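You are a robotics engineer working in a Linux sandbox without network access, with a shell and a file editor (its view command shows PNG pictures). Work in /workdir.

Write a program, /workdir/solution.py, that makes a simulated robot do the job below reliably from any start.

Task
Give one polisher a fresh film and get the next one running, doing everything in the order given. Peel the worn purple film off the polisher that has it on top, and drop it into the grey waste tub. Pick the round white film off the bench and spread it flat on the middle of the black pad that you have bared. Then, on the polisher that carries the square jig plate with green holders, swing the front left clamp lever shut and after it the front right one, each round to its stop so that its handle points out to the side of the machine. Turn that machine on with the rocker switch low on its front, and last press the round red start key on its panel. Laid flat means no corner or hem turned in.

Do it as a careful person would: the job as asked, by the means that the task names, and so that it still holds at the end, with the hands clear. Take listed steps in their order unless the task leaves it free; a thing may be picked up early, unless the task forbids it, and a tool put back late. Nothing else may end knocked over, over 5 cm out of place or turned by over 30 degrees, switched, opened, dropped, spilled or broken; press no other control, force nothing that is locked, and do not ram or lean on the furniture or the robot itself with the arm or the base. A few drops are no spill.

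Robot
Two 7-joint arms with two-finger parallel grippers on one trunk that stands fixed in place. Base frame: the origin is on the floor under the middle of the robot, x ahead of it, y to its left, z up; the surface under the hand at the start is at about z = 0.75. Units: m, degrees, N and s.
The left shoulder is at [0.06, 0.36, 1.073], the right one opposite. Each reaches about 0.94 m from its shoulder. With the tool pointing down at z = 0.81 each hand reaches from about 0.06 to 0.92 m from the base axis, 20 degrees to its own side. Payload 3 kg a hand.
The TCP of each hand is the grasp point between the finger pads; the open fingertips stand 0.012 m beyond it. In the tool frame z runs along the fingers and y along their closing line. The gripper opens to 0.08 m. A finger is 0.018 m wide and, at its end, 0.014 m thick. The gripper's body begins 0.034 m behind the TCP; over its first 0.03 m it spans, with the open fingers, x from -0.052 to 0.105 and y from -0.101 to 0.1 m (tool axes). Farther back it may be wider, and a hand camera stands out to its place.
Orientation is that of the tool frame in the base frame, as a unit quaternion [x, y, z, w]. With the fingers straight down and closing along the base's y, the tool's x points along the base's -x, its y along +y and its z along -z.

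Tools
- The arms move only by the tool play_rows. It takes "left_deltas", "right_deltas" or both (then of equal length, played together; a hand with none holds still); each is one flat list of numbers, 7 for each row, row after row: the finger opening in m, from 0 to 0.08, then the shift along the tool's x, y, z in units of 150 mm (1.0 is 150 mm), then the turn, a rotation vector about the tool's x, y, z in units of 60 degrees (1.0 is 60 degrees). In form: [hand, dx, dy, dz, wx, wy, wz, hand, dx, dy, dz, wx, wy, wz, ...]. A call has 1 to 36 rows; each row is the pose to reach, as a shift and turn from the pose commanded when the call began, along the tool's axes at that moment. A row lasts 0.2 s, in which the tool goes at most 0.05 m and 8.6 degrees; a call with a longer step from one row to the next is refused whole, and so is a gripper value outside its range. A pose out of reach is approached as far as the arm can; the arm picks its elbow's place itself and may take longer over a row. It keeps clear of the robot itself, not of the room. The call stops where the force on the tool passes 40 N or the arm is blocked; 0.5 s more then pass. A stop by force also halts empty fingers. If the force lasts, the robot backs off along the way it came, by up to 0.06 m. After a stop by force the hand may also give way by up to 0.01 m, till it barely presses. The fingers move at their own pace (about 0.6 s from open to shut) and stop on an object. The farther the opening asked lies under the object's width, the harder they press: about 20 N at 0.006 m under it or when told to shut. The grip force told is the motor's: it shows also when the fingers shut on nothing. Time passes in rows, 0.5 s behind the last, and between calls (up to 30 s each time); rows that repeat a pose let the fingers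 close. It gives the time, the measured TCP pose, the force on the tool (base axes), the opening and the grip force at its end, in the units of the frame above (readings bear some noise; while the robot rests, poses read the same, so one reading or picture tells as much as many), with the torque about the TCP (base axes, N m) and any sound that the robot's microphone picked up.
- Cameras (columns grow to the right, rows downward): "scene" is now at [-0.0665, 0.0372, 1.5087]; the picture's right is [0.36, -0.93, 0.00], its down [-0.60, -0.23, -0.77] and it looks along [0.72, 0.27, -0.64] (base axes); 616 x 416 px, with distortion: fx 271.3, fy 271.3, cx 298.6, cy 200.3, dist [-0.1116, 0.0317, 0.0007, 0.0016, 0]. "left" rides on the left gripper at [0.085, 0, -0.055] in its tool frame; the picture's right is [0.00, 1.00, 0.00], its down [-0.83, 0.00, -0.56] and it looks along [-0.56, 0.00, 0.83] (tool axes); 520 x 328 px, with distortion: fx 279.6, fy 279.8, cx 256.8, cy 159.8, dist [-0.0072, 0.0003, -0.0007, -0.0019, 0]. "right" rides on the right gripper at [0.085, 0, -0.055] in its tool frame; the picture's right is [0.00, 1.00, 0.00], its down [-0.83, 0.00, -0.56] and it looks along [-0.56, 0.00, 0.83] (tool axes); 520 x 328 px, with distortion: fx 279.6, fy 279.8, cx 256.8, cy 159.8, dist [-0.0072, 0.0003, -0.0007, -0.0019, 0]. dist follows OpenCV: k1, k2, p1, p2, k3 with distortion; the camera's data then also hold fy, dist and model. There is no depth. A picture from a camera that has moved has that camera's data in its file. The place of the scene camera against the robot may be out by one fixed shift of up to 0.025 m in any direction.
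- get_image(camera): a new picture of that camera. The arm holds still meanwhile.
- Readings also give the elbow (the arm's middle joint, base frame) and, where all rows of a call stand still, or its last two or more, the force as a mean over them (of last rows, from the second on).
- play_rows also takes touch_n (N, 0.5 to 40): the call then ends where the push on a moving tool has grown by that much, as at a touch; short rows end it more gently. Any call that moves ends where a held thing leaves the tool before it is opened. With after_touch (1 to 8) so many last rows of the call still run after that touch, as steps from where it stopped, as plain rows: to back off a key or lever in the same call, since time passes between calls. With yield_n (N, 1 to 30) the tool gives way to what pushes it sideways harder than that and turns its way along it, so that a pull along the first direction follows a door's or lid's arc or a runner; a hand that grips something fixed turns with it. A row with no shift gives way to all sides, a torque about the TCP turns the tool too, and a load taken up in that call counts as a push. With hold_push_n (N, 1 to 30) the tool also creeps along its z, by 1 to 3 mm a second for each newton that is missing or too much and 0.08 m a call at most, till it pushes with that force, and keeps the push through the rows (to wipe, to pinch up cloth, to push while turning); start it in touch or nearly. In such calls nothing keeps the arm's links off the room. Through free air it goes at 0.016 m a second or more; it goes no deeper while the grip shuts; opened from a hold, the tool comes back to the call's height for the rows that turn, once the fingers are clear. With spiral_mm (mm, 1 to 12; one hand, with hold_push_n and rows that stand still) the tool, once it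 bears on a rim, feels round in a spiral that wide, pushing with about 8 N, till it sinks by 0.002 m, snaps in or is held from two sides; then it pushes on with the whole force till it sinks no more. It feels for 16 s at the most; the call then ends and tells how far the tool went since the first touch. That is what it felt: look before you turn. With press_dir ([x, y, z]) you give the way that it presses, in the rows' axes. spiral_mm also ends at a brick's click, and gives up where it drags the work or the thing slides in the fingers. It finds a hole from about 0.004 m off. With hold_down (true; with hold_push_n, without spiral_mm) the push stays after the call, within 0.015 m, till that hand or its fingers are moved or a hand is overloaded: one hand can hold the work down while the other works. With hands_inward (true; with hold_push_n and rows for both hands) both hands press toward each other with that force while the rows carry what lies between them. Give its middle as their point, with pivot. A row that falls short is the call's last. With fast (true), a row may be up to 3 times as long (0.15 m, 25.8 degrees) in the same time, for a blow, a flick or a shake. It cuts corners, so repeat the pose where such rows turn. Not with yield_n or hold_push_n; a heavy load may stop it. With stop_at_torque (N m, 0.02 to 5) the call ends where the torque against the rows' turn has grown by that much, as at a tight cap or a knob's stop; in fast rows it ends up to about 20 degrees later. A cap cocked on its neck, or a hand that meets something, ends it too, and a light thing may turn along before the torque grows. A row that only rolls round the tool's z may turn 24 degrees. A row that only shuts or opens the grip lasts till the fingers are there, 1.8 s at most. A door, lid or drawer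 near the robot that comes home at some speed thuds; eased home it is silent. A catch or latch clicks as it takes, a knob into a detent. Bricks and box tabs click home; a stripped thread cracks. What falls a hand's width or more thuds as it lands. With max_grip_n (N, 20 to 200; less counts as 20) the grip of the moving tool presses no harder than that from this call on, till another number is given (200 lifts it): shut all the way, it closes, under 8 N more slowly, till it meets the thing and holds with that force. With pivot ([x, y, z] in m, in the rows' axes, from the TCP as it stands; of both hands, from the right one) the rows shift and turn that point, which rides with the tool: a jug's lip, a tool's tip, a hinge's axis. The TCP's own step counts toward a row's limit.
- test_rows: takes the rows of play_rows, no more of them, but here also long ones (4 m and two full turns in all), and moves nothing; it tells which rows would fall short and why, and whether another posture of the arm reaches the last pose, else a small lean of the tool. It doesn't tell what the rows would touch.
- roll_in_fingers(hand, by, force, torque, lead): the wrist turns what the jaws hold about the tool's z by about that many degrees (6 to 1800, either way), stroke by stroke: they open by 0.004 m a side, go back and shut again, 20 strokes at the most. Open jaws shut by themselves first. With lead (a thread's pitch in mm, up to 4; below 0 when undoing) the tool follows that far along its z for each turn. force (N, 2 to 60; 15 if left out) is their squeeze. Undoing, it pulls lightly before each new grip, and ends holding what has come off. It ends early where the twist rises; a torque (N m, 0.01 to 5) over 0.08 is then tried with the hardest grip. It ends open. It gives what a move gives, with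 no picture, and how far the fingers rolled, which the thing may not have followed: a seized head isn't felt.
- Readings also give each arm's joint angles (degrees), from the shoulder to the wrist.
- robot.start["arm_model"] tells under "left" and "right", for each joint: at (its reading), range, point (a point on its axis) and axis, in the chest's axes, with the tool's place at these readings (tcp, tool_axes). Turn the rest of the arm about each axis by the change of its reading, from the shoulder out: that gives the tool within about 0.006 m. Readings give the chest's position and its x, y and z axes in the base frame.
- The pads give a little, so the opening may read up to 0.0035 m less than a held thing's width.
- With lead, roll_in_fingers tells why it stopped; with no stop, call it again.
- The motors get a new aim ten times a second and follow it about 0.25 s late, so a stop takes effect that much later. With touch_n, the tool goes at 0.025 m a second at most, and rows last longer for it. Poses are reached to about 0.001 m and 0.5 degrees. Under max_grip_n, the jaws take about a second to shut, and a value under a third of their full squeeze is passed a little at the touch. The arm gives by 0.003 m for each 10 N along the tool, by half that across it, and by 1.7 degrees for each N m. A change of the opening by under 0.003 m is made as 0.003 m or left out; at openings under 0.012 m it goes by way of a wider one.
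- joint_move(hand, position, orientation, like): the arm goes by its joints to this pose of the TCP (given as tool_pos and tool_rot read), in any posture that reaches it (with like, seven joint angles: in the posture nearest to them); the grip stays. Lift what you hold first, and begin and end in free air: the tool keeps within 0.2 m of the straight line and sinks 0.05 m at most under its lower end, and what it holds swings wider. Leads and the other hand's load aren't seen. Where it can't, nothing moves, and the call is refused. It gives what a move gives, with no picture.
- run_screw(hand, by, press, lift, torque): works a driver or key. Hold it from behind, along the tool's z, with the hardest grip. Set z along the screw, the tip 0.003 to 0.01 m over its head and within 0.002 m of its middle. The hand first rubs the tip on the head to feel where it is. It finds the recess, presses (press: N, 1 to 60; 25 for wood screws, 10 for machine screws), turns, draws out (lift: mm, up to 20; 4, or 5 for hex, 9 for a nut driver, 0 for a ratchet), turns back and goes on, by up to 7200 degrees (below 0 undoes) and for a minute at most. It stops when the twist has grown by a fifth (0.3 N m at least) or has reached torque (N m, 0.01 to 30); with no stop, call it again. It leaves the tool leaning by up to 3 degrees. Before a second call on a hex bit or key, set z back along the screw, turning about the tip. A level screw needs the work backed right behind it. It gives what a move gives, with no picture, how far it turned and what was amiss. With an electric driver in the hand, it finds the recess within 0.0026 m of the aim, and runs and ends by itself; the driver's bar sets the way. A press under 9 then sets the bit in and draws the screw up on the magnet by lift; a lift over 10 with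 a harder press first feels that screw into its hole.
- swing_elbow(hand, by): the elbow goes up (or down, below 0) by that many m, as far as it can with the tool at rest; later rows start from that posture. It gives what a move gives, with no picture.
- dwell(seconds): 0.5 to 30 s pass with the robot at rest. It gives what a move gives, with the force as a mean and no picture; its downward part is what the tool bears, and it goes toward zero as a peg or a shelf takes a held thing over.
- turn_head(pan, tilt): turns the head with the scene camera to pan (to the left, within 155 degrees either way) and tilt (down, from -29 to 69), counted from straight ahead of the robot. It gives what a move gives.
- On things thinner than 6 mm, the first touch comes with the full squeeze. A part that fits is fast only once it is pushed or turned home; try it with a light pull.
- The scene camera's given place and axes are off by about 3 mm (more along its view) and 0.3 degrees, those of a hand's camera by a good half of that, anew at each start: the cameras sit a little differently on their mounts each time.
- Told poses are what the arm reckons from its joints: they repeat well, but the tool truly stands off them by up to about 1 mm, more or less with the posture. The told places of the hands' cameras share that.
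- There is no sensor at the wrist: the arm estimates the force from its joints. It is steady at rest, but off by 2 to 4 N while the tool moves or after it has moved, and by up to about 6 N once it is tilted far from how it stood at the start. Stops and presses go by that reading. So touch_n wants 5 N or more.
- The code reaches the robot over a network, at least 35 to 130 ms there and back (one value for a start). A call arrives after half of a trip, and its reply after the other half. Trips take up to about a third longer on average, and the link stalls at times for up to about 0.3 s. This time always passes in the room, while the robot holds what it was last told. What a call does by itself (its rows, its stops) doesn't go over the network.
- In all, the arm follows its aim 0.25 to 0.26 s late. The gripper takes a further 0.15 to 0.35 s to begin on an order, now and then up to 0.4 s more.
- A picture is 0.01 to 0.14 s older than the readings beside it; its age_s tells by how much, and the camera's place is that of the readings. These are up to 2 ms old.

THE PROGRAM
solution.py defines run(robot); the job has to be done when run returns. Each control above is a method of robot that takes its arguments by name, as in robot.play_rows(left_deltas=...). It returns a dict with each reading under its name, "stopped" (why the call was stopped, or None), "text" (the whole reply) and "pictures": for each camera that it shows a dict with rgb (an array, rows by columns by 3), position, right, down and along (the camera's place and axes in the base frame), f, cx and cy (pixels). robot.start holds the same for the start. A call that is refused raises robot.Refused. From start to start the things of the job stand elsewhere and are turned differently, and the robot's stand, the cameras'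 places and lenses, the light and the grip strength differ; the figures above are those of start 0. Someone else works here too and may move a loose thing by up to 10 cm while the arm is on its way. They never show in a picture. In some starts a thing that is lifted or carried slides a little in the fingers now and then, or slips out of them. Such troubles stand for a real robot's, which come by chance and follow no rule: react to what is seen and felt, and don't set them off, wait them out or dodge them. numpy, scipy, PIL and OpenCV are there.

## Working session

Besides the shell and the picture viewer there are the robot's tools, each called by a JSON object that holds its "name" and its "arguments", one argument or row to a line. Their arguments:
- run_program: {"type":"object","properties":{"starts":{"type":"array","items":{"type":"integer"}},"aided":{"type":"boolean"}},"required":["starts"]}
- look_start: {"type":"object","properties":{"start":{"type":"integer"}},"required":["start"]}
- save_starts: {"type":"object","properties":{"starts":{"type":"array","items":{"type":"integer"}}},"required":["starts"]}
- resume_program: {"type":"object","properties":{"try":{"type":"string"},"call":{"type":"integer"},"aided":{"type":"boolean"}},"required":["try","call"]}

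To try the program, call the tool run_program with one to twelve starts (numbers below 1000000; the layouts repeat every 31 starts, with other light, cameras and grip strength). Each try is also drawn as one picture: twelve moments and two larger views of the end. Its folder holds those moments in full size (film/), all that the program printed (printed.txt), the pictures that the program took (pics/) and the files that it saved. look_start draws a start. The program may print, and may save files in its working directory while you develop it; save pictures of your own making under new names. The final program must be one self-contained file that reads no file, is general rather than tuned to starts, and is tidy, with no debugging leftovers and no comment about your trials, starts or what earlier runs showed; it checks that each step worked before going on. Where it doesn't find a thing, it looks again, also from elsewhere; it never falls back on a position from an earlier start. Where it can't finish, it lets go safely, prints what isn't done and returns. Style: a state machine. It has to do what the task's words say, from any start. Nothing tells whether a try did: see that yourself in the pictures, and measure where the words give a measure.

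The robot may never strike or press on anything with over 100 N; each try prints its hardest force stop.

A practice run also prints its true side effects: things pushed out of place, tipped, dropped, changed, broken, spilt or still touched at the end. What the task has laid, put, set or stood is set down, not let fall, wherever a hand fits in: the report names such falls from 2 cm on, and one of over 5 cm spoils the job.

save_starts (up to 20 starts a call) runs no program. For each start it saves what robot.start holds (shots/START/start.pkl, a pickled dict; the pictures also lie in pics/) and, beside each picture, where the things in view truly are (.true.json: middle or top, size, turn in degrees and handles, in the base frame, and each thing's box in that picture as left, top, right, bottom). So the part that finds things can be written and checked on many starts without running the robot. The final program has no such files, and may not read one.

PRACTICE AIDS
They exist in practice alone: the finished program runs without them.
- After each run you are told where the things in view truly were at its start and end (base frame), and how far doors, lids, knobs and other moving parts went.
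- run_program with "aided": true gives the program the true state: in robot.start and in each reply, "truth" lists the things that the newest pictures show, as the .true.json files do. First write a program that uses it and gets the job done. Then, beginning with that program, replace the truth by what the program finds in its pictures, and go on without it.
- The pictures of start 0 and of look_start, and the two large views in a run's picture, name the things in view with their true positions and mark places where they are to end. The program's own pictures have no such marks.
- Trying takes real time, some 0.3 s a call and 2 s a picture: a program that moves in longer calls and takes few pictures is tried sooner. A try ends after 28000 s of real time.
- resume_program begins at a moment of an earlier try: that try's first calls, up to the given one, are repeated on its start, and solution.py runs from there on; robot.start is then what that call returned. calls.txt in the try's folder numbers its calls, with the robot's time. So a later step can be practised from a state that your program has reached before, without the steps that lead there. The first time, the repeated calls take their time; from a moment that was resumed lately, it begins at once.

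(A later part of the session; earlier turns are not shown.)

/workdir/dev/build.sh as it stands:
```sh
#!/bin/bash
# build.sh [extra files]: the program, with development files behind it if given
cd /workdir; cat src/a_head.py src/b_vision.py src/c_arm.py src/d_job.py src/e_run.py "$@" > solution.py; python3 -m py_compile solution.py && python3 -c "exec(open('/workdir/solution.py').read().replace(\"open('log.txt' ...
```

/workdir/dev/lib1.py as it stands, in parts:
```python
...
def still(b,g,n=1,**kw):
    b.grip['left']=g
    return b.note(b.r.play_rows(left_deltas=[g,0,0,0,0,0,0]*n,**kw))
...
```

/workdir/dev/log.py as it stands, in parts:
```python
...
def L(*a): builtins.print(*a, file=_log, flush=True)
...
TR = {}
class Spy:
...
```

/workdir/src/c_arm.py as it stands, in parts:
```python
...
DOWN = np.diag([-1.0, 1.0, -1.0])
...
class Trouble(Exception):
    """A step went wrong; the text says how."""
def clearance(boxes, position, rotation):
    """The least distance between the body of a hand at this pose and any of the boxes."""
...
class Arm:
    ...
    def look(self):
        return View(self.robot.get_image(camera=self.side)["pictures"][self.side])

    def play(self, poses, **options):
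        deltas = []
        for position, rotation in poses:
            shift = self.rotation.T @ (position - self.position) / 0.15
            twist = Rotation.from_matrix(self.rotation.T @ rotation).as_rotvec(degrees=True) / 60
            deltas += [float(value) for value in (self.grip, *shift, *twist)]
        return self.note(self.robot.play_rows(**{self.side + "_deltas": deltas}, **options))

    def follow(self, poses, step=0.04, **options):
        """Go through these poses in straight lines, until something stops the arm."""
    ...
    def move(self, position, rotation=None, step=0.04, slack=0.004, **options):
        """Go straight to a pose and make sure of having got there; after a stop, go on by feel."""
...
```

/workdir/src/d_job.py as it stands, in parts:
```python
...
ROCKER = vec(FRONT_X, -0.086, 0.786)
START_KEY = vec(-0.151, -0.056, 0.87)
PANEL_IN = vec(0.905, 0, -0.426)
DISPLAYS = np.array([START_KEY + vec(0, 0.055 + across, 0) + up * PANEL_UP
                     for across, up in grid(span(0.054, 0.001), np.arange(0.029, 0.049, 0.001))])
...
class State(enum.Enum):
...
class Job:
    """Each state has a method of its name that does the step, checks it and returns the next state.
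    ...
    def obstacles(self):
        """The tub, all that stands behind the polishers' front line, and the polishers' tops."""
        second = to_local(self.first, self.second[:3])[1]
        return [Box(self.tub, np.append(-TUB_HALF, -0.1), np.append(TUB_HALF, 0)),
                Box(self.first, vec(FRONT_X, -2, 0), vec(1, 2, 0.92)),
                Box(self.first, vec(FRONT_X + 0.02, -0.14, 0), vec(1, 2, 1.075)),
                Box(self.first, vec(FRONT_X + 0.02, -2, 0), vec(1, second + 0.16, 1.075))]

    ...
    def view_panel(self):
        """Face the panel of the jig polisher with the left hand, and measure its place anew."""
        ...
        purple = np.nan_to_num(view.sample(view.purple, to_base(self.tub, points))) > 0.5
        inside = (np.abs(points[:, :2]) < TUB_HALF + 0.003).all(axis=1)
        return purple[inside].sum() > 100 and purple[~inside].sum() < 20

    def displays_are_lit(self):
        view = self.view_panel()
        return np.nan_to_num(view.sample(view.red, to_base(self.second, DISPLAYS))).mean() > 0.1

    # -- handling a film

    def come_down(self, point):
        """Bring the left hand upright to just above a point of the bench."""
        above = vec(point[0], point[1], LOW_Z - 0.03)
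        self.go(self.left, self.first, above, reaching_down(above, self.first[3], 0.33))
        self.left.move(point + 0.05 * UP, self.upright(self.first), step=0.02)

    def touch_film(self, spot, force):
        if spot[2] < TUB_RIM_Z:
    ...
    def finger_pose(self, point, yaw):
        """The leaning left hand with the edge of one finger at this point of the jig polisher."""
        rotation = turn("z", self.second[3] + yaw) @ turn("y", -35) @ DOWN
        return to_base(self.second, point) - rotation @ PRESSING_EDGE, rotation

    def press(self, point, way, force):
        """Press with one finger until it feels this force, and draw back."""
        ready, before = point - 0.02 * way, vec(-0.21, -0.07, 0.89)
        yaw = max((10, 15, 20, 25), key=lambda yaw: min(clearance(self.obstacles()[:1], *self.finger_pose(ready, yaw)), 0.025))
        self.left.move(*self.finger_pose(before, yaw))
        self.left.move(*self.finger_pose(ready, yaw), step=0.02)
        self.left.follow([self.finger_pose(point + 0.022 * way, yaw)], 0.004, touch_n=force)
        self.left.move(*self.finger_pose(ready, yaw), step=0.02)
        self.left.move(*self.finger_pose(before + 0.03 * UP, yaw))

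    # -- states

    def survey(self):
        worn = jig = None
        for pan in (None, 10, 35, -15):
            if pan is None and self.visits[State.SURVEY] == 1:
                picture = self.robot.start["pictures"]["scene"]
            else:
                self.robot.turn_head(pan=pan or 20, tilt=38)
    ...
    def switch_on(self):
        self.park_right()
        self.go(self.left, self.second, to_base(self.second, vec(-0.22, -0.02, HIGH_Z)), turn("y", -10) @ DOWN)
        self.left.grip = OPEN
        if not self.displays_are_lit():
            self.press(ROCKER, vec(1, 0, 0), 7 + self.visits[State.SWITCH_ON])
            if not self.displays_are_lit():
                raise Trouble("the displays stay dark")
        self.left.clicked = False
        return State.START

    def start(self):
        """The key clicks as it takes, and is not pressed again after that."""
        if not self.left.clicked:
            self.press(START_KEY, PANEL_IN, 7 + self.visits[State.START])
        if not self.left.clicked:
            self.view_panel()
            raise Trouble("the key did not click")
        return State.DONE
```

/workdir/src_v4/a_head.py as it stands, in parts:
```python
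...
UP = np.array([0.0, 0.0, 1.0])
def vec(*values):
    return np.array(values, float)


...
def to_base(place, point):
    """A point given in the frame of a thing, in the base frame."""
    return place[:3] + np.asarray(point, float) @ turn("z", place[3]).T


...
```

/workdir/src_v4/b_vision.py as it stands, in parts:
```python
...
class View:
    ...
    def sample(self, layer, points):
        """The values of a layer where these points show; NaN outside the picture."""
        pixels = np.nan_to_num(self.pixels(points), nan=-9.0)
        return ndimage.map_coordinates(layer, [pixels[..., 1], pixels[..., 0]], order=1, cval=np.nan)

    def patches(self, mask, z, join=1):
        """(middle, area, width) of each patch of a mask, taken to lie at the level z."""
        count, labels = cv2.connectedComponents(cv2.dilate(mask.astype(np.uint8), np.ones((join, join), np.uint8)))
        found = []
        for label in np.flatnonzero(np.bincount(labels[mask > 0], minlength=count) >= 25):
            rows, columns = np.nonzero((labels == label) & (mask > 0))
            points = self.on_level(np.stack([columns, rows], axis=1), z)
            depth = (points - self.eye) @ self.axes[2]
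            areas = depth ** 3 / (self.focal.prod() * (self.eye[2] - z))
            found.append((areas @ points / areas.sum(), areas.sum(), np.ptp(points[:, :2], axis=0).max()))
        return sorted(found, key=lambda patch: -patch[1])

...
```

{"name": "resume_program", "arguments": {
  "try": "043_start250",
  "call": 92,
  "aided": true
}}

```text
start 250: the program ran to its end; ended at 201 s after 73 calls; force stops 0; side effects: none; picture: runs/047_start250/film.png
truly, at the start (base frame, m): polishing film middle [0.612, 0.419, 1.019], its own corners [[0.567, 0.464, 1.019], [0.567, 0.374, 1.019], [0.657, 0.374, 1.019], [0.657, 0.464, 1.019]], 100% lying open; waste water tub middle [0.309, 0.083, 0.8], turned 88.0 degrees; polishing film middle [0.34, 0.4, 0.75], its own corners [[0.295, 0.445, 0.75], [0.295, 0.355, 0.75], [0.385, 0.355, 0.75], [0.385, 0.445, 0.75]], 100% lying open; first polisher pad seat top [0.612, 0.419, 1.019], turned -90.0 degrees; front left clamp lever middle [0.508, 0.014, 1.043], turned to 115.0 degrees (shut 0.0, open 115.0); front right clamp lever middle [0.502, -0.162, 1.043], turned to 115.0 degrees (shut 0.0, open 115.0); mains switch middle [0.439, -0.152, 0.785], turned to -12.0 degrees (shut -12.0, open 12.0); start key middle [0.459, -0.125, 0.87], slid to -0.0 (shut 0.0, open 0.001); green-holder polishing jig middle [0.611, -0.072, 1.029], turned -91.0 degrees; platen middle [0.618, -0.069, 1.008], turned to 0.0 degrees (shut 0.0, open 360.0); back right clamp lever middle [0.701, -0.181, 1.043], turned to 0.0 degrees (shut 0.0, open 115.0); back left clamp lever middle [0.708, 0.034, 1.043], turned to 0.0 degrees (shut 0.0, open 115.0); front right clamp lever middle [0.497, 0.324, 1.043], turned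 to 112.0 degrees (shut 0.0, open 115.0); front left clamp lever middle [0.501, 0.501, 1.043], turned to 115.0 degrees (shut 0.0, open 115.0); rubber polishing pad middle [0.612, 0.419, 1.016], turned -90.0 degrees; platen middle [0.612, 0.419, 1.008], turned to -0.0 degrees (shut 0.0, open 360.0)
truly, at the end (base frame, m): polishing film middle [0.308, 0.078, 0.775], its own corners [[0.251, 0.08, 0.754], [0.311, 0.021, 0.755], [0.368, 0.08, 0.786], [0.304, 0.136, 0.793]], 94% lying open; waste water tub middle [0.309, 0.083, 0.8], turned 88.0 degrees; front left clamp lever middle [0.514, 0.036, 1.043], turned to 0.0 degrees (shut 0.0, open 115.0); front right clamp lever middle [0.519, -0.179, 1.043], turned to 0.0 degrees (shut 0.0, open 115.0); mains switch middle [0.439, -0.152, 0.785], turned to 12.0 degrees (shut -12.0, open 12.0); start key middle [0.459, -0.125, 0.87], slid to -0.0 (shut 0.0, open 0.001); clear key middle [0.459, -0.103, 0.87], slid to -0.0 (shut 0.0, open 0.001); jog key middle [0.46, -0.08, 0.87], slid to -0.0 (shut 0.0, open 0.001); down key middle [0.46, -0.058, 0.87], slid to -0.0 (shut 0.0, open 0.001); up key middle [0.46, -0.035, 0.87], slid to -0.0 (shut 0.0, open 0.001); mode key middle [0.461, -0.013, 0.87], slid to -0.0 (shut 0.0, open 0.001); second fibre polisher middle [0.586, -0.072, 0.912], turned -91.0 degrees; green-holder polishing jig middle [0.611, -0.072, 1.029], turned -91.0 degrees; back right clamp lever middle [0.701, -0.181, 1.043], turned to 0.0 degrees (shut 0.0, open 115.0); lint-free wipe middle [0.614, -0.352, 0.751], its own corners [[0.538, -0.286, 0.751], [0.549, -0.423, 0.752], [0.686, -0.417, 0.752], [0.675, -0.28, 0.751]], 100% lying open; bottle cap middle [0.463, 0.117, 0.902], turned -70.0 degrees
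truly, parts that move: front left clamp lever turns from 0 (shut) to 115 (open) degrees: 115 at the start, 115 to 115 on the way, 115 at the end; front right clamp lever turns from 0 (shut) to 115 (open) degrees: 115 at the start, 115 to 115 on the way, 115 at the end; mains switch turns from -12 (shut) to 12 (open) degrees: -12 at the start, -12 to 12 on the way, 12 at the end; start key slides from 0 (shut) to 1 (open) mm: -0 at the start, -0 to 1.2 on the way, -0 at the end; platen turns from 0 (shut) to 360 (open) degrees: 0 at the start, 0 to 0 on the way, 0 at the end; back right clamp lever turns from 0 (shut) to 115 (open) degrees: 0 at the start, 0 to 0 on the way, 0 at the end; back left clamp lever turns from 0 (shut) to 115 (open) degrees: 0 at the start, 0 to 0 on the way, 0 at the end; front right clamp lever turns from 0 (shut) to 115 (open) degrees: 112 at the start, 112 to 112 on the way, 112 at the end
```

```bash
cd /workdir && grep -v image runs/047_start250/log.txt | sed 's/film \[.*//; s/q \[.*\]  //' | cut -c1-160
```

```text
X before 152.4 [('start key', -0.0)]
       153.5 [-1.3, -1.5, -1.9] [0.4356, -0.1731, 0.8833] []
       155.5 [-0.7, -2.9, -1.9] [0.4522, -0.1732, 0.8758] ['heard: click']
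X touch 155.5 [('start key', 0.0008)]
       156.6 [-0.8, -3.2, -2.1] [0.4522, -0.1732, 0.8758] []
X touch 156.6 [('start key', 0.0008)]
       157.7 [-0.8, -3.3, -2.1] [0.4522, -0.1732, 0.8758] []
X touch 157.7 [('start key', 0.0008)]
       158.8 [-0.8, -3.3, -2.1] [0.4522, -0.1732, 0.8758] []
       159.7 [0.8, -0.8, -1.5] [0.4359, -0.1729, 0.8828] []
X back 159.7 [('start key', -0.0)]
       160.8 [1.0, -0.9, -1.5] [0.436, -0.1729, 0.8827] []
X back 160.8 [('start key', -0.0)]
       161.9 [0.9, -0.8, -1.5] [0.436, -0.1729, 0.8827] []
X back 161.9 [('start key', -0.0)]
       163.0 [1.0, -0.8, -1.6] [0.436, -0.1729, 0.8827] []
       165.0 [-0.4, -1.3, -0.6] [0.4518, -0.1737, 0.8753] ['heard: click']
X touch 165.0 [('start key', 0.0006)]
       166.1 [-0.8, -0.5, -1.5] [0.4515, -0.1738, 0.8755] []
X touch 166.1 [('start key', 0.0005)]
       167.2 [-0.7, -0.5, -1.4] [0.4515, -0.1738, 0.8755] []
X touch 167.2 [('start key', 0.0005)]
       168.2 [-0.8, -0.5, -1.4] [0.4515, -0.1738, 0.8755] []
       169.2 [0.5, 0.4, -0.4] [0.4358, -0.173, 0.8829] []
X back 169.2 [('start key', -0.0)]
       170.3 [0.5, 0.5, -0.5] [0.4359, -0.1729, 0.8828] []
X back 170.3 [('start key', -0.0)]
       171.4 [0.5, 0.5, -0.5] [0.4359, -0.1729, 0.8828] []
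X back 171.4 [('start key', -0.0)]
       172.5 [0.6, 0.5, -0.5] [0.4359, -0.1729, 0.8828] []
       174.4 [-2.1, -1.6, 0.1] [0.4526, -0.1736, 0.8748] ['heard: click']
X held 174.4 [('start key', 0.0012)]
       175.5 [-2.2, -1.7, 0.2] [0.4526, -0.1736, 0.8748] []
X held 175.5 [('start key', 0.0012)]
       176.6 [-2.2, -1.6, 0.2] [0.4526, -0.1736, 0.8748] []
X held 176.6 [('start key', 0.0012)]
       177.7 [-2.3, -1.7, 0.2] [0.4526, -0.1736, 0.8748] []
       178.6 [-0.4, -1.0, -1.7] [0.4369, -0.1729, 0.8823] []
X back 178.6 [('start key', -0.0)]
       179.7 [-0.3, -0.9, -1.6] [0.4368, -0.173, 0.8824] []
X back 179.7 [('start key', -0.0)]
       180.8 [-0.3, -1.0, -1.7] [0.4368, -0.173, 0.8824] []
X back 180.8 [('start key', -0.0)]
       182.2 [-0.4, -1.0, -1.7] [0.4369, -0.173, 0.8824] []
       183.9 [-2.5, -0.9, 1.9] [0.4526, -0.1734, 0.8752] ['heard: click']
X held 183.9 [('start key', 0.0012)]
       185.0 [-2.5, -1.2, 2.0] [0.4526, -0.1734, 0.8751] []
X held 185.0 [('start key', 0.0012)]
       186.1 [-2.5, -1.4, 2.1] [0.4526, -0.1734, 0.8751] []
X held 186.1 [('start key', 0.0012)]
       187.2 [-2.5, -1.4, 2.1] [0.4526, -0.1734, 0.8751] []
       188.1 [1.5, -1.6, -1.1] [0.4362, -0.1725, 0.8828] []
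X back 188.1 [('start key', -0.0)]
       189.2 [1.5, -1.6, -1.1] [0.4363, -0.1725, 0.8828] []
X back 189.2 [('start key', -0.0)]
       190.3 [1.5, -1.6, -1.2] [0.4363, -0.1725, 0.8828] []
X back 190.3 [('start key', -0.0)]
       191.4 [1.5, -1.6, -1.2] [0.4363, -0.1725, 0.8828] []
       193.2 [-5.1, 0.9, 0.9] [0.4522, -0.174, 0.8749] ['heard: click']
X held 193.2 [('start key', 0.0012)]
       194.3 [-5.1, 0.9, 1.2] [0.4522, -0.174, 0.8749] []
X held 194.3 [('start key', 0.0012)]
       195.4 [-5.1, 1.0, 1.3] [0.4522, -0.174, 0.8749] []
X held 195.4 [('start key', 0.0012)]
       196.4 [-5.1, 0.9, 1.2] [0.4522, -0.174, 0.8749] []
       197.4 [1.6, -1.1, -1.3] [0.4372, -0.1731, 0.8823] []
X back 197.4 [('start key', -0.0)]
       198.5 [1.7, -1.1, -1.3] [0.4373, -0.1731, 0.8823] []
X back 198.5 [('start key', -0.0)]
       199.6 [1.7, -1.1, -1.3] [0.4373, -0.1731, 0.8823] []
X back 199.6 [('start key', -0.0)]
       200.7 [1.7, -1.1, -1.3] [0.4373, -0.1731, 0.8823] []
```

```bash
cd /workdir && cat > dev/x18.py <<'EOF'

def run(robot):
    spy = Spy(robot); job = Job(spy); a = job.left; spy.verbose = False
    job.second = vec(0.6108, -0.071, 0, -0.18)
    job.right.grip = 0.0
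    job.right.move(vec(0.5, -0.07, 1.2), DOWN)
    def watch(tag, n=2, cam='right'):
        for i in range(n):
            c = spy.last['clock']
            r = spy.get_image(camera=cam)
            L('X', tag, c, [(t['name'], t.get('now')) for t in r['truth'] if t['name'] in ('platen', 'start key') and -0.2 < t['centre'][1] < 0.1])
            r = spy.dwell(seconds=0.5)
    def H(r): L('      ', r['clock'], r['left_ft_force'], r['left_tool_pos'], [l for l in r['text'].split('\n') if 'heard' in l or 'sound' in l or 'stopped' in l or 'after' in l])
    watch('before', 1)
    yaw = 10
    for k in range(6):
        a.move(*job.finger_pose(START_KEY - 0.02 * PANEL_IN, yaw))
        rows = [job.finger_pose(START_KEY + d * PANEL_IN, yaw) for d in list(np.arange(-0.016, 0.0221, 0.004)) + [0.002, -0.008]]
        H(a.play(rows, touch_n=8, after_touch=2))
        watch('after', 2)
        if k < 2:
            a.move(*job.finger_pose(vec(-0.21, -0.07, 0.92), yaw))
            job.view_panel(); watch('panel', 2, 'left'); watch('after', 1)
            a.move(*job.finger_pose(vec(-0.21, -0.07, 0.89), yaw))
EOF
dev/build.sh dev/log.py dev/x18.py
```

```text
built
```

{"name": "resume_program", "arguments": {
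  "try": "043_start250",
  "call": 92,
  "aided": true
}}

```text
start 250: the program ran to its end; ended at 205 s after 59 calls; force stops 0; side effects: none; picture: runs/048_start250/film.png
truly, at the start (base frame, m): polishing film middle [0.612, 0.419, 1.019], its own corners [[0.567, 0.464, 1.019], [0.567, 0.374, 1.019], [0.657, 0.374, 1.019], [0.657, 0.464, 1.019]], 100% lying open; waste water tub middle [0.309, 0.083, 0.8], turned 88.0 degrees; polishing film middle [0.34, 0.4, 0.75], its own corners [[0.295, 0.445, 0.75], [0.295, 0.355, 0.75], [0.385, 0.355, 0.75], [0.385, 0.445, 0.75]], 100% lying open; first polisher pad seat top [0.612, 0.419, 1.019], turned -90.0 degrees; front left clamp lever middle [0.508, 0.014, 1.043], turned to 115.0 degrees (shut 0.0, open 115.0); front right clamp lever middle [0.502, -0.162, 1.043], turned to 115.0 degrees (shut 0.0, open 115.0); mains switch middle [0.439, -0.152, 0.785], turned to -12.0 degrees (shut -12.0, open 12.0); start key middle [0.459, -0.125, 0.87], slid to -0.0 (shut 0.0, open 0.001); green-holder polishing jig middle [0.611, -0.072, 1.029], turned -91.0 degrees; platen middle [0.618, -0.069, 1.008], turned to 0.0 degrees (shut 0.0, open 360.0); back right clamp lever middle [0.701, -0.181, 1.043], turned to 0.0 degrees (shut 0.0, open 115.0); back left clamp lever middle [0.708, 0.034, 1.043], turned to 0.0 degrees (shut 0.0, open 115.0); front right clamp lever middle [0.497, 0.324, 1.043], turned to 112.0 degrees (shut 0.0, open 115.0); front left clamp lever middle [0.501, 0.501, 1.043], turned to 115.0 degrees (shut 0.0, open 115.0); rubber polishing pad middle [0.612, 0.419, 1.016], turned -90.0 degrees; platen middle [0.612, 0.419, 1.008], turned to -0.0 degrees (shut 0.0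, open 360.0)
truly, at the end (base frame, m): polishing film middle [0.308, 0.078, 0.775], its own corners [[0.251, 0.08, 0.754], [0.311, 0.021, 0.755], [0.368, 0.08, 0.786], [0.304, 0.136, 0.793]], 94% lying open; waste water tub middle [0.309, 0.083, 0.8], turned 88.0 degrees; front left clamp lever middle [0.514, 0.036, 1.043], turned to 0.0 degrees (shut 0.0, open 115.0); front right clamp lever middle [0.519, -0.179, 1.043], turned to 0.0 degrees (shut 0.0, open 115.0); mains switch middle [0.439, -0.152, 0.785], turned to 12.0 degrees (shut -12.0, open 12.0); start key middle [0.459, -0.125, 0.87], slid to -0.0 (shut 0.0, open 0.001); clear key middle [0.459, -0.103, 0.87], slid to -0.0 (shut 0.0, open 0.001); jog key middle [0.46, -0.08, 0.87], slid to -0.0 (shut 0.0, open 0.001); down key middle [0.46, -0.058, 0.87], slid to -0.0 (shut 0.0, open 0.001); up key middle [0.46, -0.035, 0.87], slid to -0.0 (shut 0.0, open 0.001); mode key middle [0.461, -0.013, 0.87], slid to -0.0 (shut 0.0, open 0.001); second fibre polisher middle [0.586, -0.072, 0.912], turned -91.0 degrees; green-holder polishing jig middle [0.611, -0.072, 1.029], turned -91.0 degrees; rubber polishing pad middle [0.605, -0.077, 1.016], turned 43.0 degrees; platen middle [0.605, -0.077, 1.008], turned to -24180.9 degrees (shut 0.0, open 360.0); platen crank middle [0.611, -0.072, 1.0], turned to 24674.4 degrees (shut 0.0, open 360.0)
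truly, parts that move: front left clamp lever turns from 0 (shut) to 115 (open) degrees: 115 at the start, 115 to 115 on the way, 115 at the end; front right clamp lever turns from 0 (shut) to 115 (open) degrees: 115 at the start, 115 to 115 on the way, 115 at the end; mains switch turns from -12 (shut) to 12 (open) degrees: -12 at the start, -12 to 12 on the way, 12 at the end; start key slides from 0 (shut) to 1 (open) mm: -0 at the start, -0 to -0 on the way, -0 at the end; platen turns from 0 (shut) to 360 (open) degrees: 0 at the start, 0 to 0 on the way, 0 at the end; back right clamp lever turns from 0 (shut) to 115 (open) degrees: 0 at the start, 0 to 0 on the way, 0 at the end; back left clamp lever turns from 0 (shut) to 115 (open) degrees: 0 at the start, 0 to 0 on the way, 0 at the end; front right clamp lever turns from 0 (shut) to 115 (open) degrees: 112 at the start, 112 to 112 on the way, 112 at the end
```

```bash
cd /workdir && grep -v image runs/048_start250/log.txt | sed 's/film \[.*//; s/q \[.*\]  //' | cut -c1-300; ls runs/048_start250/pics | grep left.png | tail -7
```

```text
X before 152.6 [('start key', -0.0)]
       157.6 [1.4, 0.1, -1.6] [0.4275, -0.1733, 0.8871] ['heard: click']
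X after 157.6 [('start key', -0.0)]
X after 158.7 [('start key', -0.0)]
  FIT PANEL [ 0.6102 -0.0711  0.     -0.2502] match 0.99 err [-0.   0.1]
X panel 162.3 [('start key', -0.0), ('platen', -450.1)]
X panel 163.5 [('start key', -0.0), ('platen', -450.1)]
X after 164.6 [('start key', -0.0), ('platen', -450.1)]
       171.2 [1.7, -0.1, -3.0] [0.4275, -0.1737, 0.8869] ['heard: click']
X after 171.2 [('start key', -0.0), ('platen', -1392.0)]
X after 172.3 [('start key', -0.0), ('platen', -2156.8)]
  FIT PANEL [ 0.6108 -0.0698  0.      0.2111] match 0.99 err [1.  0.2]
X panel 176.1 [('start key', -0.0), ('platen', -4830.2)]
X panel 177.2 [('start key', -0.0), ('platen', -5595.0)]
X after 178.3 [('start key', -0.0), ('platen', -6366.9)]
       185.1 [0.7, -0.4, -1.5] [0.4274, -0.1734, 0.8872] ['heard: click']
X after 185.1 [('start key', -0.0), ('platen', -10857.2)]
X after 186.2 [('start key', -0.0), ('platen', -11622.0)]
       191.1 [1.0, -0.2, -2.4] [0.4277, -0.1734, 0.887] ['heard: click']
X after 191.1 [('start key', -0.0), ('platen', -14798.9)]
X after 192.2 [('start key', -0.0), ('platen', -15563.7)]
       197.1 [0.2, -0.6, -1.4] [0.4278, -0.1725, 0.8867] ['heard: click']
X after 197.1 [('start key', -0.0), ('platen', -18718.0)]
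X after 198.2 [('start key', -0.0), ('platen', -19482.8)]
       203.1 [1.3, -1.6, -1.6] [0.4274, -0.173, 0.887] ['heard: click']
X after 203.1 [('start key', -0.0), ('platen', -22658.2)]
X after 204.2 [('start key', -0.0), ('platen', -23430.1)]
129_left.png
130_left.png
132_left.png
147_left.png
148_left.png
150_left.png
```

```bash
cd /workdir && P=runs/048_start250/pics; python3 - <<'EOF'
import cv2, numpy as np
P='runs/048_start250/pics/'
a=[cv2.imread(P+'%d_left.png'%n) for n in (129,130,132,147,148,150)]
d=lambda x,y: np.clip(np.abs(cv2.GaussianBlur(x.astype(np.float32),(0,0),1)-cv2.GaussianBlur(y.astype(np.float32),(0,0),1))*5,0,255).astype(np.uint8)
m=np.vstack([np.hstack([a[0],a[1],d(a[0],a[1])]),np.hstack([a[3],a[4],d(a[3],a[4])])])
cv2.imwrite('dev/m1.png',m)
EOF
```

```text
(no output)
```

View /workdir/dev/m1.png

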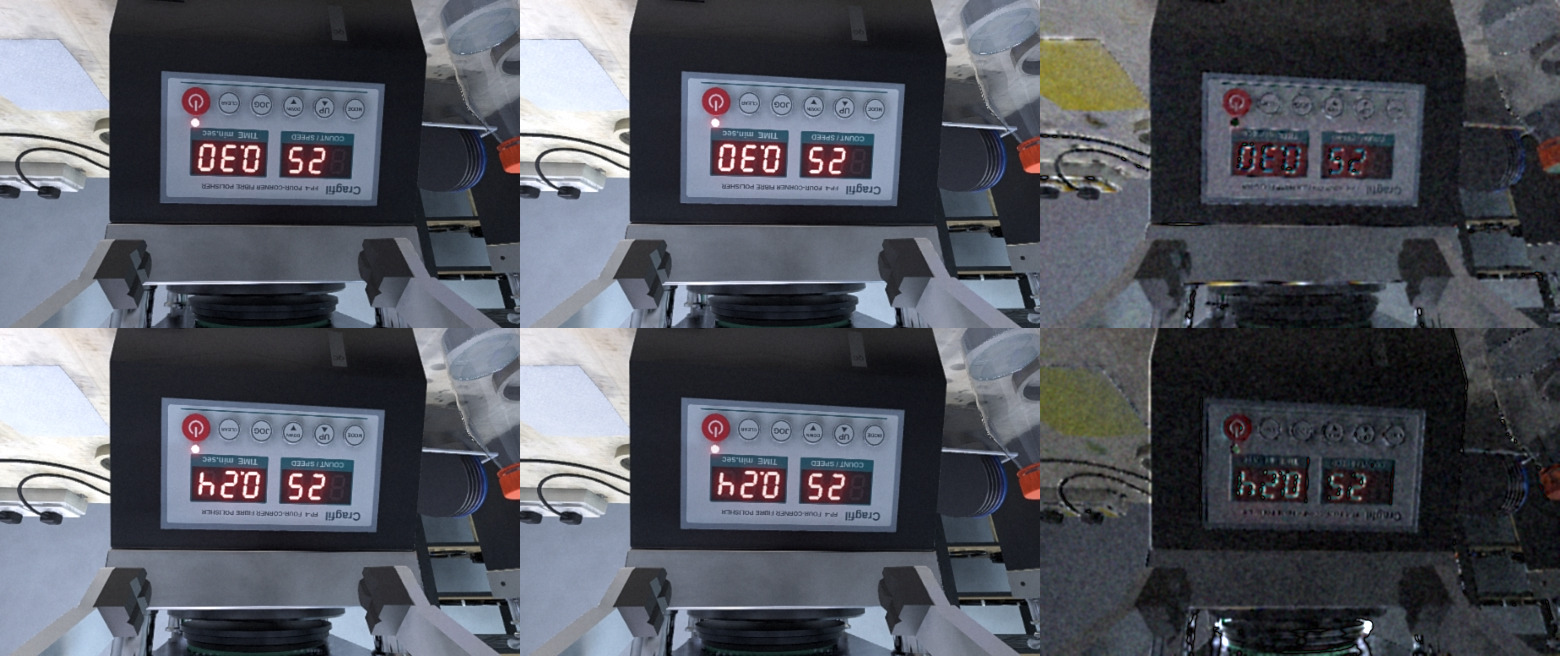

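```bash
cd /workdir && grep -h "FIT PANEL" runs/04[0-3]*/log.txt | grep -o 'err.*' | tr -d 'er[]' | awk '{print $1}' | sort -n | awk '{a[NR]=$1} END {print NR, a[1], a[2], a[int(NR*0.1)], a[int(NR/2)], a[int(NR*0.9)], a[NR-1], a[NR]}'
python3 - <<'EOF'
import re
s=open('src/d_job.py').read()
old=s[s.index('    def press(self, point, way, force):'):s.index('    # -- states')]
new='''    def press(self, point, way, stroke):
        """Bring one finger before a control, make the stroke and draw back; the stroke is given poses by depth."""
        before = vec(-0.21, -0.07, 0.89)

        def room(yaw):
            return min(clearance(self.obstacles()[:1], *self.finger_pose(point - 0.02 * way, yaw)), 0.025)

        def pose(depth):
            return self.finger_pose(point + depth * way, yaw)

        yaw = max((10, 15, 20, 25), key=room)
        self.left.move(*self.finger_pose(before, yaw))
        self.left.move(*pose(-0.02), step=0.02)
        stroke(pose)
        self.left.move(*pose(-0.02), step=0.02)
        self.left.move(*self.finger_pose(before + 0.03 * UP, yaw))

    def push(self, pose):
        self.left.follow([pose(0.022)], 0.004, touch_n=7 + self.visits[State.SWITCH_ON])

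    def dab(self, pose):
        """Go in and out, deeper each time, until the key clicks. A finger that stopped on it would press it twice."""
        self.left.clicked = False
        for depth in np.arange(-0.004, 0.012, 0.0025):
            reply = self.left.play([pose(depth - short) for short in (0.008, 0.003, 0, 0, 0.012, 0.012)])
            if self.left.clicked or reply["stopped"]:
                break

'''
s=s.replace(old,new)
s=s.replace("self.press(ROCKER, vec(1, 0, 0), 7 + self.visits[State.SWITCH_ON])","self.press(ROCKER, vec(1, 0, 0), self.push)")
s=s.replace("        self.left.clicked = False\n        return State.START\n","        return State.START\n")
old=s[s.index('    def start(self):'):]
new='''    def start(self):
        """The key both starts and stops the polisher, so it is pressed only while the timer stands still."""
        if self.visits[State.START] == 1 or not self.timer_runs():
            self.press(START_KEY, PANEL_IN, self.dab)
            if not self.timer_runs():
                raise Trouble("the timer stands still")
        return State.DONE

'''
s=s.replace(old,new)
s=s.replace('''    # -- handling a film
''','''    def timer_runs(self):
        """Whether a figure of the displays changes within a second or two."""
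        first = self.view_panel()
        self.robot.dwell(seconds=1)
        return first.change(self.left.look(), to_base(self.second, DISPLAYS)) > 0.4

    # -- handling a film
''')
open('src/d_job.py','w').write(s)
s=open('src/b_vision.py').read()
s=s.replace('''    def patches(self''','''    def change(self, other, points):
        """The most that one of these points is brighter in one view than all close around it are in the other."""
        rises = []
        for lit, dark in ((self, other), (other, self)):
            around = cv2.dilate(dark.brightness, np.ones((3, 3), np.uint8))
            rises.append(lit.sample(lit.brightness, points) - dark.sample(around, points))
        return np.nan_to_num(rises).max()

    def patches(self''')
open('src/b_vision.py','w').write(s)
EOF
cat > dev/x18.py <<'EOF'

def run(robot):
    spy = Spy(robot); job = Job(spy); a = job.left
    job.first = vec(0.605, 0.416, 0, 0); job.tub = vec(0.309, 0.083, 0.85, 88)
    job.second = vec(0.6108, -0.071, 0, -0.18)
    a.move(*job.finger_pose(vec(-0.21, -0.07, 0.92), 10))
    def plat(): return [t.get('now') for t in TR['now'] if t['name'] == 'platen' and -0.2 < t['centre'][1] < 0.1]
    for k in range(10):
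        job.second = job.second + vec(0.00025 * k - 0.001, 0, 0, 0)
        job.press(START_KEY, PANEL_IN, job.dab)
        v = job.view_panel(); p0 = plat(); spy.dwell(seconds=1); w = a.look()
        L('X', k, p0, plat(), 'change %.2f' % v.change(w, to_base(job.second, DISPLAYS)))
EOF
dev/build.sh dev/log.py dev/x18.py
```

```text
43 -11.3 -10.9 -10.3 -3. -0.1 1.1 1.3
built
```

{"name": "resume_program", "arguments": {
  "try": "043_start250",
  "call": 92,
  "aided": true
}}

```text
start 250: the program ran to its end; ended at 272 s after 105 calls; force stops 0; side effects: none; picture: runs/049_start250/film.png
truly, at the start (base frame, m): polishing film middle [0.612, 0.419, 1.019], its own corners [[0.567, 0.464, 1.019], [0.567, 0.374, 1.019], [0.657, 0.374, 1.019], [0.657, 0.464, 1.019]], 100% lying open; waste water tub middle [0.309, 0.083, 0.8], turned 88.0 degrees; polishing film middle [0.34, 0.4, 0.75], its own corners [[0.295, 0.445, 0.75], [0.295, 0.355, 0.75], [0.385, 0.355, 0.75], [0.385, 0.445, 0.75]], 100% lying open; first polisher pad seat top [0.612, 0.419, 1.019], turned -90.0 degrees; front left clamp lever middle [0.508, 0.014, 1.043], turned to 115.0 degrees (shut 0.0, open 115.0); front right clamp lever middle [0.502, -0.162, 1.043], turned to 115.0 degrees (shut 0.0, open 115.0); mains switch middle [0.439, -0.152, 0.785], turned to -12.0 degrees (shut -12.0, open 12.0); start key middle [0.459, -0.125, 0.87], slid to -0.0 (shut 0.0, open 0.001); green-holder polishing jig middle [0.611, -0.072, 1.029], turned -91.0 degrees; platen middle [0.618, -0.069, 1.008], turned to 0.0 degrees (shut 0.0, open 360.0); back right clamp lever middle [0.701, -0.181, 1.043], turned to 0.0 degrees (shut 0.0, open 115.0); back left clamp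 lever middle [0.708, 0.034, 1.043], turned to 0.0 degrees (shut 0.0, open 115.0); front right clamp lever middle [0.497, 0.324, 1.043], turned to 112.0 degrees (shut 0.0, open 115.0); front left clamp lever middle [0.501, 0.501, 1.043], turned to 115.0 degrees (shut 0.0, open 115.0); rubber polishing pad middle [0.612, 0.419, 1.016], turned -90.0 degrees; platen middle [0.612, 0.419, 1.008], turned to -0.0 degrees (shut 0.0, open 360.0)
truly, at the end (base frame, m): polishing film middle [0.308, 0.078, 0.775], its own corners [[0.251, 0.08, 0.754], [0.311, 0.021, 0.755], [0.368, 0.08, 0.786], [0.304, 0.136, 0.793]], 94% lying open; waste water tub middle [0.309, 0.083, 0.8], turned 88.0 degrees; polishing film middle [0.611, 0.418, 1.019], its own corners [[0.562, 0.459, 1.019], [0.57, 0.37, 1.019], [0.659, 0.377, 1.019], [0.652, 0.467, 1.019]], 100% lying open; front left clamp lever middle [0.514, 0.036, 1.043], turned to 0.0 degrees (shut 0.0, open 115.0); front right clamp lever middle [0.519, -0.179, 1.043], turned to 0.0 degrees (shut 0.0, open 115.0); mains switch middle [0.439, -0.152, 0.785], turned to 12.0 degrees (shut -12.0, open 12.0); start key middle [0.459, -0.125, 0.87], slid to -0.0 (shut 0.0, open 0.001); jog key middle [0.46, -0.08, 0.87], slid to -0.0 (shut 0.0, open 0.001); clear key middle [0.459, -0.103, 0.87], slid to -0.0 (shut 0.0, open 0.001); down key middle [0.46, -0.058, 0.87], slid to -0.0 (shut 0.0, open 0.001); up key middle [0.46, -0.035, 0.87], slid to -0.0 (shut 0.0, open 0.001); mode key middle [0.461, -0.013, 0.87], slid to -0.0 (shut 0.0, open 0.001); platen crank middle [0.611, -0.072, 1.0], turned to 43249.1 degrees (shut 0.0, open 360.0); green-holder polishing jig middle [0.611, -0.072, 1.029], turned -91.0 degrees; platen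 middle [0.613, -0.065, 1.008], turned to -42384.2 degrees (shut 0.0, open 360.0); rubber polishing pad middle [0.613, -0.065, 1.016], turned 55.0 degrees
truly, parts that move: front left clamp lever turns from 0 (shut) to 115 (open) degrees: 115 at the start, 115 to 115 on the way, 115 at the end; front right clamp lever turns from 0 (shut) to 115 (open) degrees: 115 at the start, 115 to 115 on the way, 115 at the end; mains switch turns from -12 (shut) to 12 (open) degrees: -12 at the start, -12 to 12 on the way, 12 at the end; start key slides from 0 (shut) to 1 (open) mm: -0 at the start, -0 to -0 on the way, -0 at the end; platen turns from 0 (shut) to 360 (open) degrees: 0 at the start, 0 to 0 on the way, 0 at the end; back right clamp lever turns from 0 (shut) to 115 (open) degrees: 0 at the start, 0 to 0 on the way, 0 at the end; back left clamp lever turns from 0 (shut) to 115 (open) degrees: 0 at the start, 0 to 0 on the way, 0 at the end; front right clamp lever turns from 0 (shut) to 115 (open) degrees: 112 at the start, 112 to 112 on the way, 112 at the end
```

```bash
cd /workdir && grep '^X\|n6\|FIT' runs/049_start250/log.txt | sed 's/film \[.*//; s/q \[.*\]  //' | cut -c1-200
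```

```text
    4 l n6  [0.437, -0.1729, 0.8815] F [1.2, -0.4, -1.7] g 0.0798   
    5 l n6  [0.4409, -0.1736, 0.8803] F [0.6, -1.0, -3.3] g 0.0798   
    6 l n6  [0.4422, -0.1732, 0.8792] F [1.1, -0.5, -1.8] g 0.0798  heard: click 
  FIT PANEL [ 0.6106 -0.0706  0.      0.0199] match 0.99 err [ 0.6 -0.1]
X 0 [-3076.6] [-4227.3] change 1.47
   15 l n6  [0.4385, -0.174, 0.8816] F [0.9, 0.2, -1.7] g 0.0798   
   16 l n6  [0.4407, -0.1733, 0.8808] F [0.2, -0.7, -0.8] g 0.0798  heard: click 
  FIT PANEL [ 0.6109 -0.0709  0.     -0.0586] match 0.99 err [ 0.8 -0.2]
X 1 [-8247.1] [-8247.1] change 0.13
   25 l n6  [0.4386, -0.174, 0.8817] F [0.0, -0.6, -2.2] g 0.0798   
   26 l n6  [0.4404, -0.1738, 0.8802] F [1.0, -1.5, -1.0] g 0.0798   
   27 l n6  [0.4435, -0.1728, 0.8796] F [0.8, 0.1, -0.3] g 0.0798  heard: click 
  FIT PANEL [ 0.6107 -0.0712  0.     -0.2085] match 0.99 err [ 0.5 -0.1]
X 2 [-11353.1] [-12489.8] change 1.40
   36 l n6  [0.4385, -0.1729, 0.8814] F [1.0, -0.3, -3.0] g 0.0798   
   37 l n6  [0.4409, -0.1734, 0.881] F [0.6, -1.6, -2.3] g 0.0798   
   38 l n6  [0.4432, -0.1733, 0.8789] F [0.5, -0.4, -1.0] g 0.0798  heard: click 
  FIT PANEL [ 0.61   -0.0709  0.     -0.1758] match 0.99 err [-0.1  0. ]
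X 3 [-17698.2] [-17698.2] change 0.08
   47 l n6  [0.4378, -0.1736, 0.8808] F [0.8, -1.2, -1.8] g 0.0798   
   48 l n6  [0.4403, -0.1731, 0.8808] F [1.0, -0.7, -1.9] g 0.0798   
   49 l n6  [0.4425, -0.1729, 0.88] F [1.6, -0.6, -1.1] g 0.0798  heard: click 
  FIT PANEL [ 0.6107 -0.0703  0.      0.1234] match 0.99 err [ 0.8 -0.2]
X 4 [-17828.1] [-17828.1] change 0.06
   58 l n6  [0.4388, -0.1728, 0.8817] F [0.9, -1.6, -2.0] g 0.0798   
   59 l n6  [0.4418, -0.1737, 0.8804] F [0.5, 0.0, -1.1] g 0.0798  heard: click 
  FIT PANEL [ 0.6105 -0.0708  0.     -0.0367] match 0.99 err [ 0.5 -0.2]
X 5 [-20854.2] [-21983.9] change 1.32
   68 l n6  [0.4406, -0.1737, 0.8817] F [1.1, -1.0, -1.5] g 0.0798   
   69 l n6  [0.4412, -0.1727, 0.8802] F [-0.6, -1.3, -0.6] g 0.0798  heard: click 
  FIT PANEL [ 0.61   -0.071   0.     -0.2052] match 0.99 err [-0.1  0. ]
X 6 [-26049.9] [-26049.9] change 0.06
   78 l n6  [0.4383, -0.1734, 0.8814] F [0.7, -0.4, -1.3] g 0.0798   
   79 l n6  [0.4413, -0.1732, 0.8804] F [1.0, 0.2, -1.4] g 0.0798  heard: click 
  FIT PANEL [ 0.6107 -0.0705  0.      0.0601] match 0.99 err [ 0.8 -0.1]
X 7 [-29076.0] [-30191.6] change 1.26
   88 l n6  [0.4404, -0.1736, 0.8818] F [0.5, -1.8, -1.1] g 0.0798   
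   89 l n6  [0.4422, -0.1728, 0.8803] F [1.5, -0.4, -3.2] g 0.0798  heard: click 
  FIT PANEL [ 0.611  -0.0708  0.     -0.1733] match 0.99 err [0.8 0.2]
X 8 [-37351.2] [-38480.9] change 1.36
   98 l n6  [0.4403, -0.1735, 0.8817] F [0.7, -1.0, -2.2] g 0.0798   
   99 l n6  [0.4426, -0.1724, 0.8798] F [1.0, -1.0, 0.0] g 0.0798  heard: click 
  FIT PANEL [ 0.6103 -0.0706  0.     -0.0495] match 0.99 err [0.3 0. ]
X 9 [-42384.2] [-42384.2] change 0.21
```

```bash
cd /workdir && for f in runs/04[0-3]*/log.txt; do echo $f $(sed -n '/STATE left_lever/,$p' $f | grep "FIT PANEL" | grep -o 'err.*' | tr -d 'er' | tr '\n' ' '); done
cat > dev/x18.py <<'EOF'

def run(robot):
    spy = Spy(robot); job = Job(spy); a = job.left
    job.first = vec(0.605, 0.416, 0, 0); job.tub = vec(0.309, 0.083, 0.85, 88)
    job.second = vec(0.6108, -0.071, 0, -0.18)
    a.move(*job.finger_pose(vec(-0.21, -0.07, 0.92), 10))
    def plat(): return [t.get('now') for t in TR['now'] if t['name'] == 'platen' and -0.2 < t['centre'][1] < 0.1]
    def stroke(pose):
        a.move(*pose(-0.008), step=0.01)
        way = a.rotation.T @ (pose(1)[0] - pose(0)[0])
        r = a.play([pose(-0.008)] * 10, hold_push_n=10, press_dir=way.tolist(), hold_down=True)
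        L(r['text'][r['text'].find('head pan'):], r.get('left_mean force'), r['clock'])
    for k in range(10):
        job.second = job.second + vec(0.001 * k - 0.007, 0, 0, 0)
        job.press(START_KEY, PANEL_IN, stroke)
        v = job.view_panel(); p0 = plat(); spy.dwell(seconds=1); w = a.look()
        L('X', k, p0, plat(), 'change %.2f' % v.change(w, to_base(job.second, DISPLAYS)))
EOF
dev/build.sh dev/log.py dev/x18.py
```

```text
runs/040_start102/log.txt [-4.4 2.3] [-1.2 2.4] [-0.7 2.3]
runs/040_start115/log.txt [-1. 2.1] [-7.5 2.6] [-7.9 2.6]
runs/040_start219/log.txt [-1.8 1.1] [-4.2 4.7] [-5. 5.]
runs/040_start221/log.txt [-1. -0.2] [-10.3 3.2] [-11.3 3.6]
runs/040_start228/log.txt [-1.7 2.4] [-8.8 1.3] [-9. 1.6]
runs/040_start237/log.txt [-4.5 -0.5]
runs/040_start250/log.txt
runs/040_start95/log.txt [ 0.4 -0.4] [-1.2 2.9] [-1.8 2.7]
runs/041_start250/log.txt
runs/042_start108/log.txt
runs/042_start219/log.txt
runs/042_start221/log.txt
runs/042_start233/log.txt
runs/042_start250/log.txt
runs/042_start95/log.txt
runs/043_start101/log.txt [-3.3 1.9] [-4.9 0.6] [-5.6 1.1]
runs/043_start221/log.txt [-1.5 -0.4] [-10.9 3.4] [-10.6 3.5]
runs/043_start223/log.txt [-0.9 1. ] [-4.5 -0.7] [-4.2 -1. ]
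runs/043_start233/log.txt [-0.6 2.5] [-0.3 0.2] [-0.4 0.4]
runs/043_start237/log.txt [-4.1 -0.3] [1. 2.] [1.1 2.2]
runs/043_start250/log.txt [-0.1 0.9] [ 1.3 -0.2] [0.6 0. ]
runs/043_start251/log.txt [-0.8 0.3] [-3. 1.5] [-2.7 1.4]
runs/043_start86/log.txt [-2.4 1.6] [-3.9 1.4] [-5.2 1.2]
built
```

{"name": "resume_program", "arguments": {
  "try": "043_start250",
  "call": 92,
  "aided": true
}}

```text
start 250: the program ran to its end; ended at 276 s after 109 calls; force stops 0; side effects: none; picture: runs/050_start250/film.png
truly, at the start (base frame, m): polishing film middle [0.612, 0.419, 1.019], its own corners [[0.567, 0.464, 1.019], [0.567, 0.374, 1.019], [0.657, 0.374, 1.019], [0.657, 0.464, 1.019]], 100% lying open; waste water tub middle [0.309, 0.083, 0.8], turned 88.0 degrees; polishing film middle [0.34, 0.4, 0.75], its own corners [[0.295, 0.445, 0.75], [0.295, 0.355, 0.75], [0.385, 0.355, 0.75], [0.385, 0.445, 0.75]], 100% lying open; first polisher pad seat top [0.612, 0.419, 1.019], turned -90.0 degrees; front left clamp lever middle [0.508, 0.014, 1.043], turned to 115.0 degrees (shut 0.0, open 115.0); front right clamp lever middle [0.502, -0.162, 1.043], turned to 115.0 degrees (shut 0.0, open 115.0); mains switch middle [0.439, -0.152, 0.785], turned to -12.0 degrees (shut -12.0, open 12.0); start key middle [0.459, -0.125, 0.87], slid to -0.0 (shut 0.0, open 0.001); green-holder polishing jig middle [0.611, -0.072, 1.029], turned -91.0 degrees; platen middle [0.618, -0.069, 1.008], turned to 0.0 degrees (shut 0.0, open 360.0); back right clamp lever middle [0.701, -0.181, 1.043], turned to 0.0 degrees (shut 0.0, open 115.0); back left clamp lever middle [0.708, 0.034, 1.043], turned to 0.0 degrees (shut 0.0, open 115.0); front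 right clamp lever middle [0.497, 0.324, 1.043], turned to 112.0 degrees (shut 0.0, open 115.0); front left clamp lever middle [0.501, 0.501, 1.043], turned to 115.0 degrees (shut 0.0, open 115.0); rubber polishing pad middle [0.612, 0.419, 1.016], turned -90.0 degrees; platen middle [0.612, 0.419, 1.008], turned to -0.0 degrees (shut 0.0, open 360.0)
truly, at the end (base frame, m): polishing film middle [0.308, 0.078, 0.775], its own corners [[0.251, 0.08, 0.754], [0.311, 0.021, 0.755], [0.368, 0.08, 0.786], [0.304, 0.136, 0.793]], 94% lying open; waste water tub middle [0.309, 0.083, 0.8], turned 88.0 degrees; polishing film middle [0.611, 0.418, 1.019], its own corners [[0.562, 0.459, 1.019], [0.57, 0.37, 1.019], [0.659, 0.377, 1.019], [0.652, 0.467, 1.019]], 100% lying open; front left clamp lever middle [0.514, 0.036, 1.043], turned to 0.0 degrees (shut 0.0, open 115.0); front right clamp lever middle [0.519, -0.179, 1.043], turned to 0.0 degrees (shut 0.0, open 115.0); mains switch middle [0.439, -0.152, 0.785], turned to 12.0 degrees (shut -12.0, open 12.0); start key middle [0.459, -0.125, 0.87], slid to -0.0 (shut 0.0, open 0.001); jog key middle [0.46, -0.08, 0.87], slid to -0.0 (shut 0.0, open 0.001); clear key middle [0.459, -0.103, 0.87], slid to -0.0 (shut 0.0, open 0.001); down key middle [0.46, -0.058, 0.87], slid to -0.0 (shut 0.0, open 0.001); up key middle [0.46, -0.035, 0.87], slid to -0.0 (shut 0.0, open 0.001); mode key middle [0.461, -0.013, 0.87], slid to -0.0 (shut 0.0, open 0.001); platen crank middle [0.611, -0.072, 1.0], turned to 45702.8 degrees (shut 0.0, open 360.0); green-holder polishing jig middle [0.611, -0.072, 1.029], turned -91.0 degrees; platen middle [0.619, -0.072, 1.008], turned to -44788.7 degrees (shut 0.0, open 360.0); rubber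 polishing pad middle [0.619, -0.072, 1.016], turned 104.0 degrees
truly, parts that move: front left clamp lever turns from 0 (shut) to 115 (open) degrees: 115 at the start, 115 to 115 on the way, 115 at the end; front right clamp lever turns from 0 (shut) to 115 (open) degrees: 115 at the start, 115 to 115 on the way, 115 at the end; mains switch turns from -12 (shut) to 12 (open) degrees: -12 at the start, -12 to 12 on the way, 12 at the end; start key slides from 0 (shut) to 1 (open) mm: -0 at the start, -0 to 1.2 on the way, -0 at the end; platen turns from 0 (shut) to 360 (open) degrees: 0 at the start, 0 to 0 on the way, 0 at the end; back right clamp lever turns from 0 (shut) to 115 (open) degrees: 0 at the start, 0 to 0 on the way, 0 at the end; back left clamp lever turns from 0 (shut) to 115 (open) degrees: 0 at the start, 0 to 0 on the way, 0 at the end; front right clamp lever turns from 0 (shut) to 115 (open) degrees: 112 at the start, 112 to 112 on the way, 112 at the end
```

```bash
cd /workdir && grep -v 'image\| n[1-5] \|FIT\|head pan' runs/050_start250/log.txt | sed 's/film \[.*//; s/q \[.*\]  //' | cut -c1-250
```

```text
    5 l n10 [0.4515, -0.1735, 0.8722] F [-8.8, 1.9, 5.1] g 0.08  heard: click 
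heard: click [-6.71, 1.12, 3.56] 156.4
X 0 [-4346.6] [-5497.3] change 1.41
   16 l n10 [0.452, -0.1738, 0.8721] F [-9.6, 4.2, 4.4] g 0.08  heard: click 
heard: click [-7.23, 2.32, 2.9] 169.2
X 1 [-9047.0] [-9047.0] change 0.13
   26 l n10 [0.4521, -0.1739, 0.8733] F [-9.5, 2.2, 4.1] g 0.08  heard: click 
heard: click [-7.65, 1.57, 3.36] 181.2
X 2 [-13646.2] [-14782.9] change 1.38
   37 l n10 [0.4524, -0.1735, 0.8732] F [-12.3, 5.0, 3.4] g 0.08  heard: click 
heard: click [-7.98, 2.8, 1.95] 194.2
X 3 [-18304.5] [-18304.5] change 0.05
   48 l n10 [0.4523, -0.1726, 0.8738] F [-8.4, 1.4, 2.5] g 0.08  heard: click 
heard: click [-7.94, 2.17, 2.17] 207.0
X 4 [-22778.8] [-23915.5] change 1.40
   59 l n10 [0.4527, -0.1734, 0.8742] F [-7.6, 3.5, 4.0] g 0.08  heard: click 
heard: click [-7.4, 3.08, 3.93] 219.8
X 5 [-27317.8] [-27317.8] change 0.05
   70 l n10 [0.4532, -0.1729, 0.874] F [-9.7, 1.7, 3.2] g 0.08  heard: click 
heard: click [-8.63, 1.67, 2.7] 232.8
X 6 [-31236.4] [-32373.1] change 1.38
   80 l n10 [0.4533, -0.1731, 0.8753] F [-10.0, 5.0, 3.1] g 0.08  heard: click 
heard: click [-8.38, 3.94, 2.92] 244.7
X 7 [-35767.0] [-35767.0] change 0.10
   91 l n10 [0.4531, -0.1736, 0.8752] F [-7.2, 1.4, 4.0] g 0.08  heard: click 
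heard: click [-8.36, 2.18, 3.45] 257.5
X 8 [-40223.0] [-41345.7] change 1.42
  102 l n10 [0.4531, -0.1745, 0.8751] F [-10.0, 1.8, 2.1] g 0.08  heard: click 
heard: click [-9.2, 1.76, 2.24] 270.2
X 9 [-44788.7] [-44788.7] change 0.08
```

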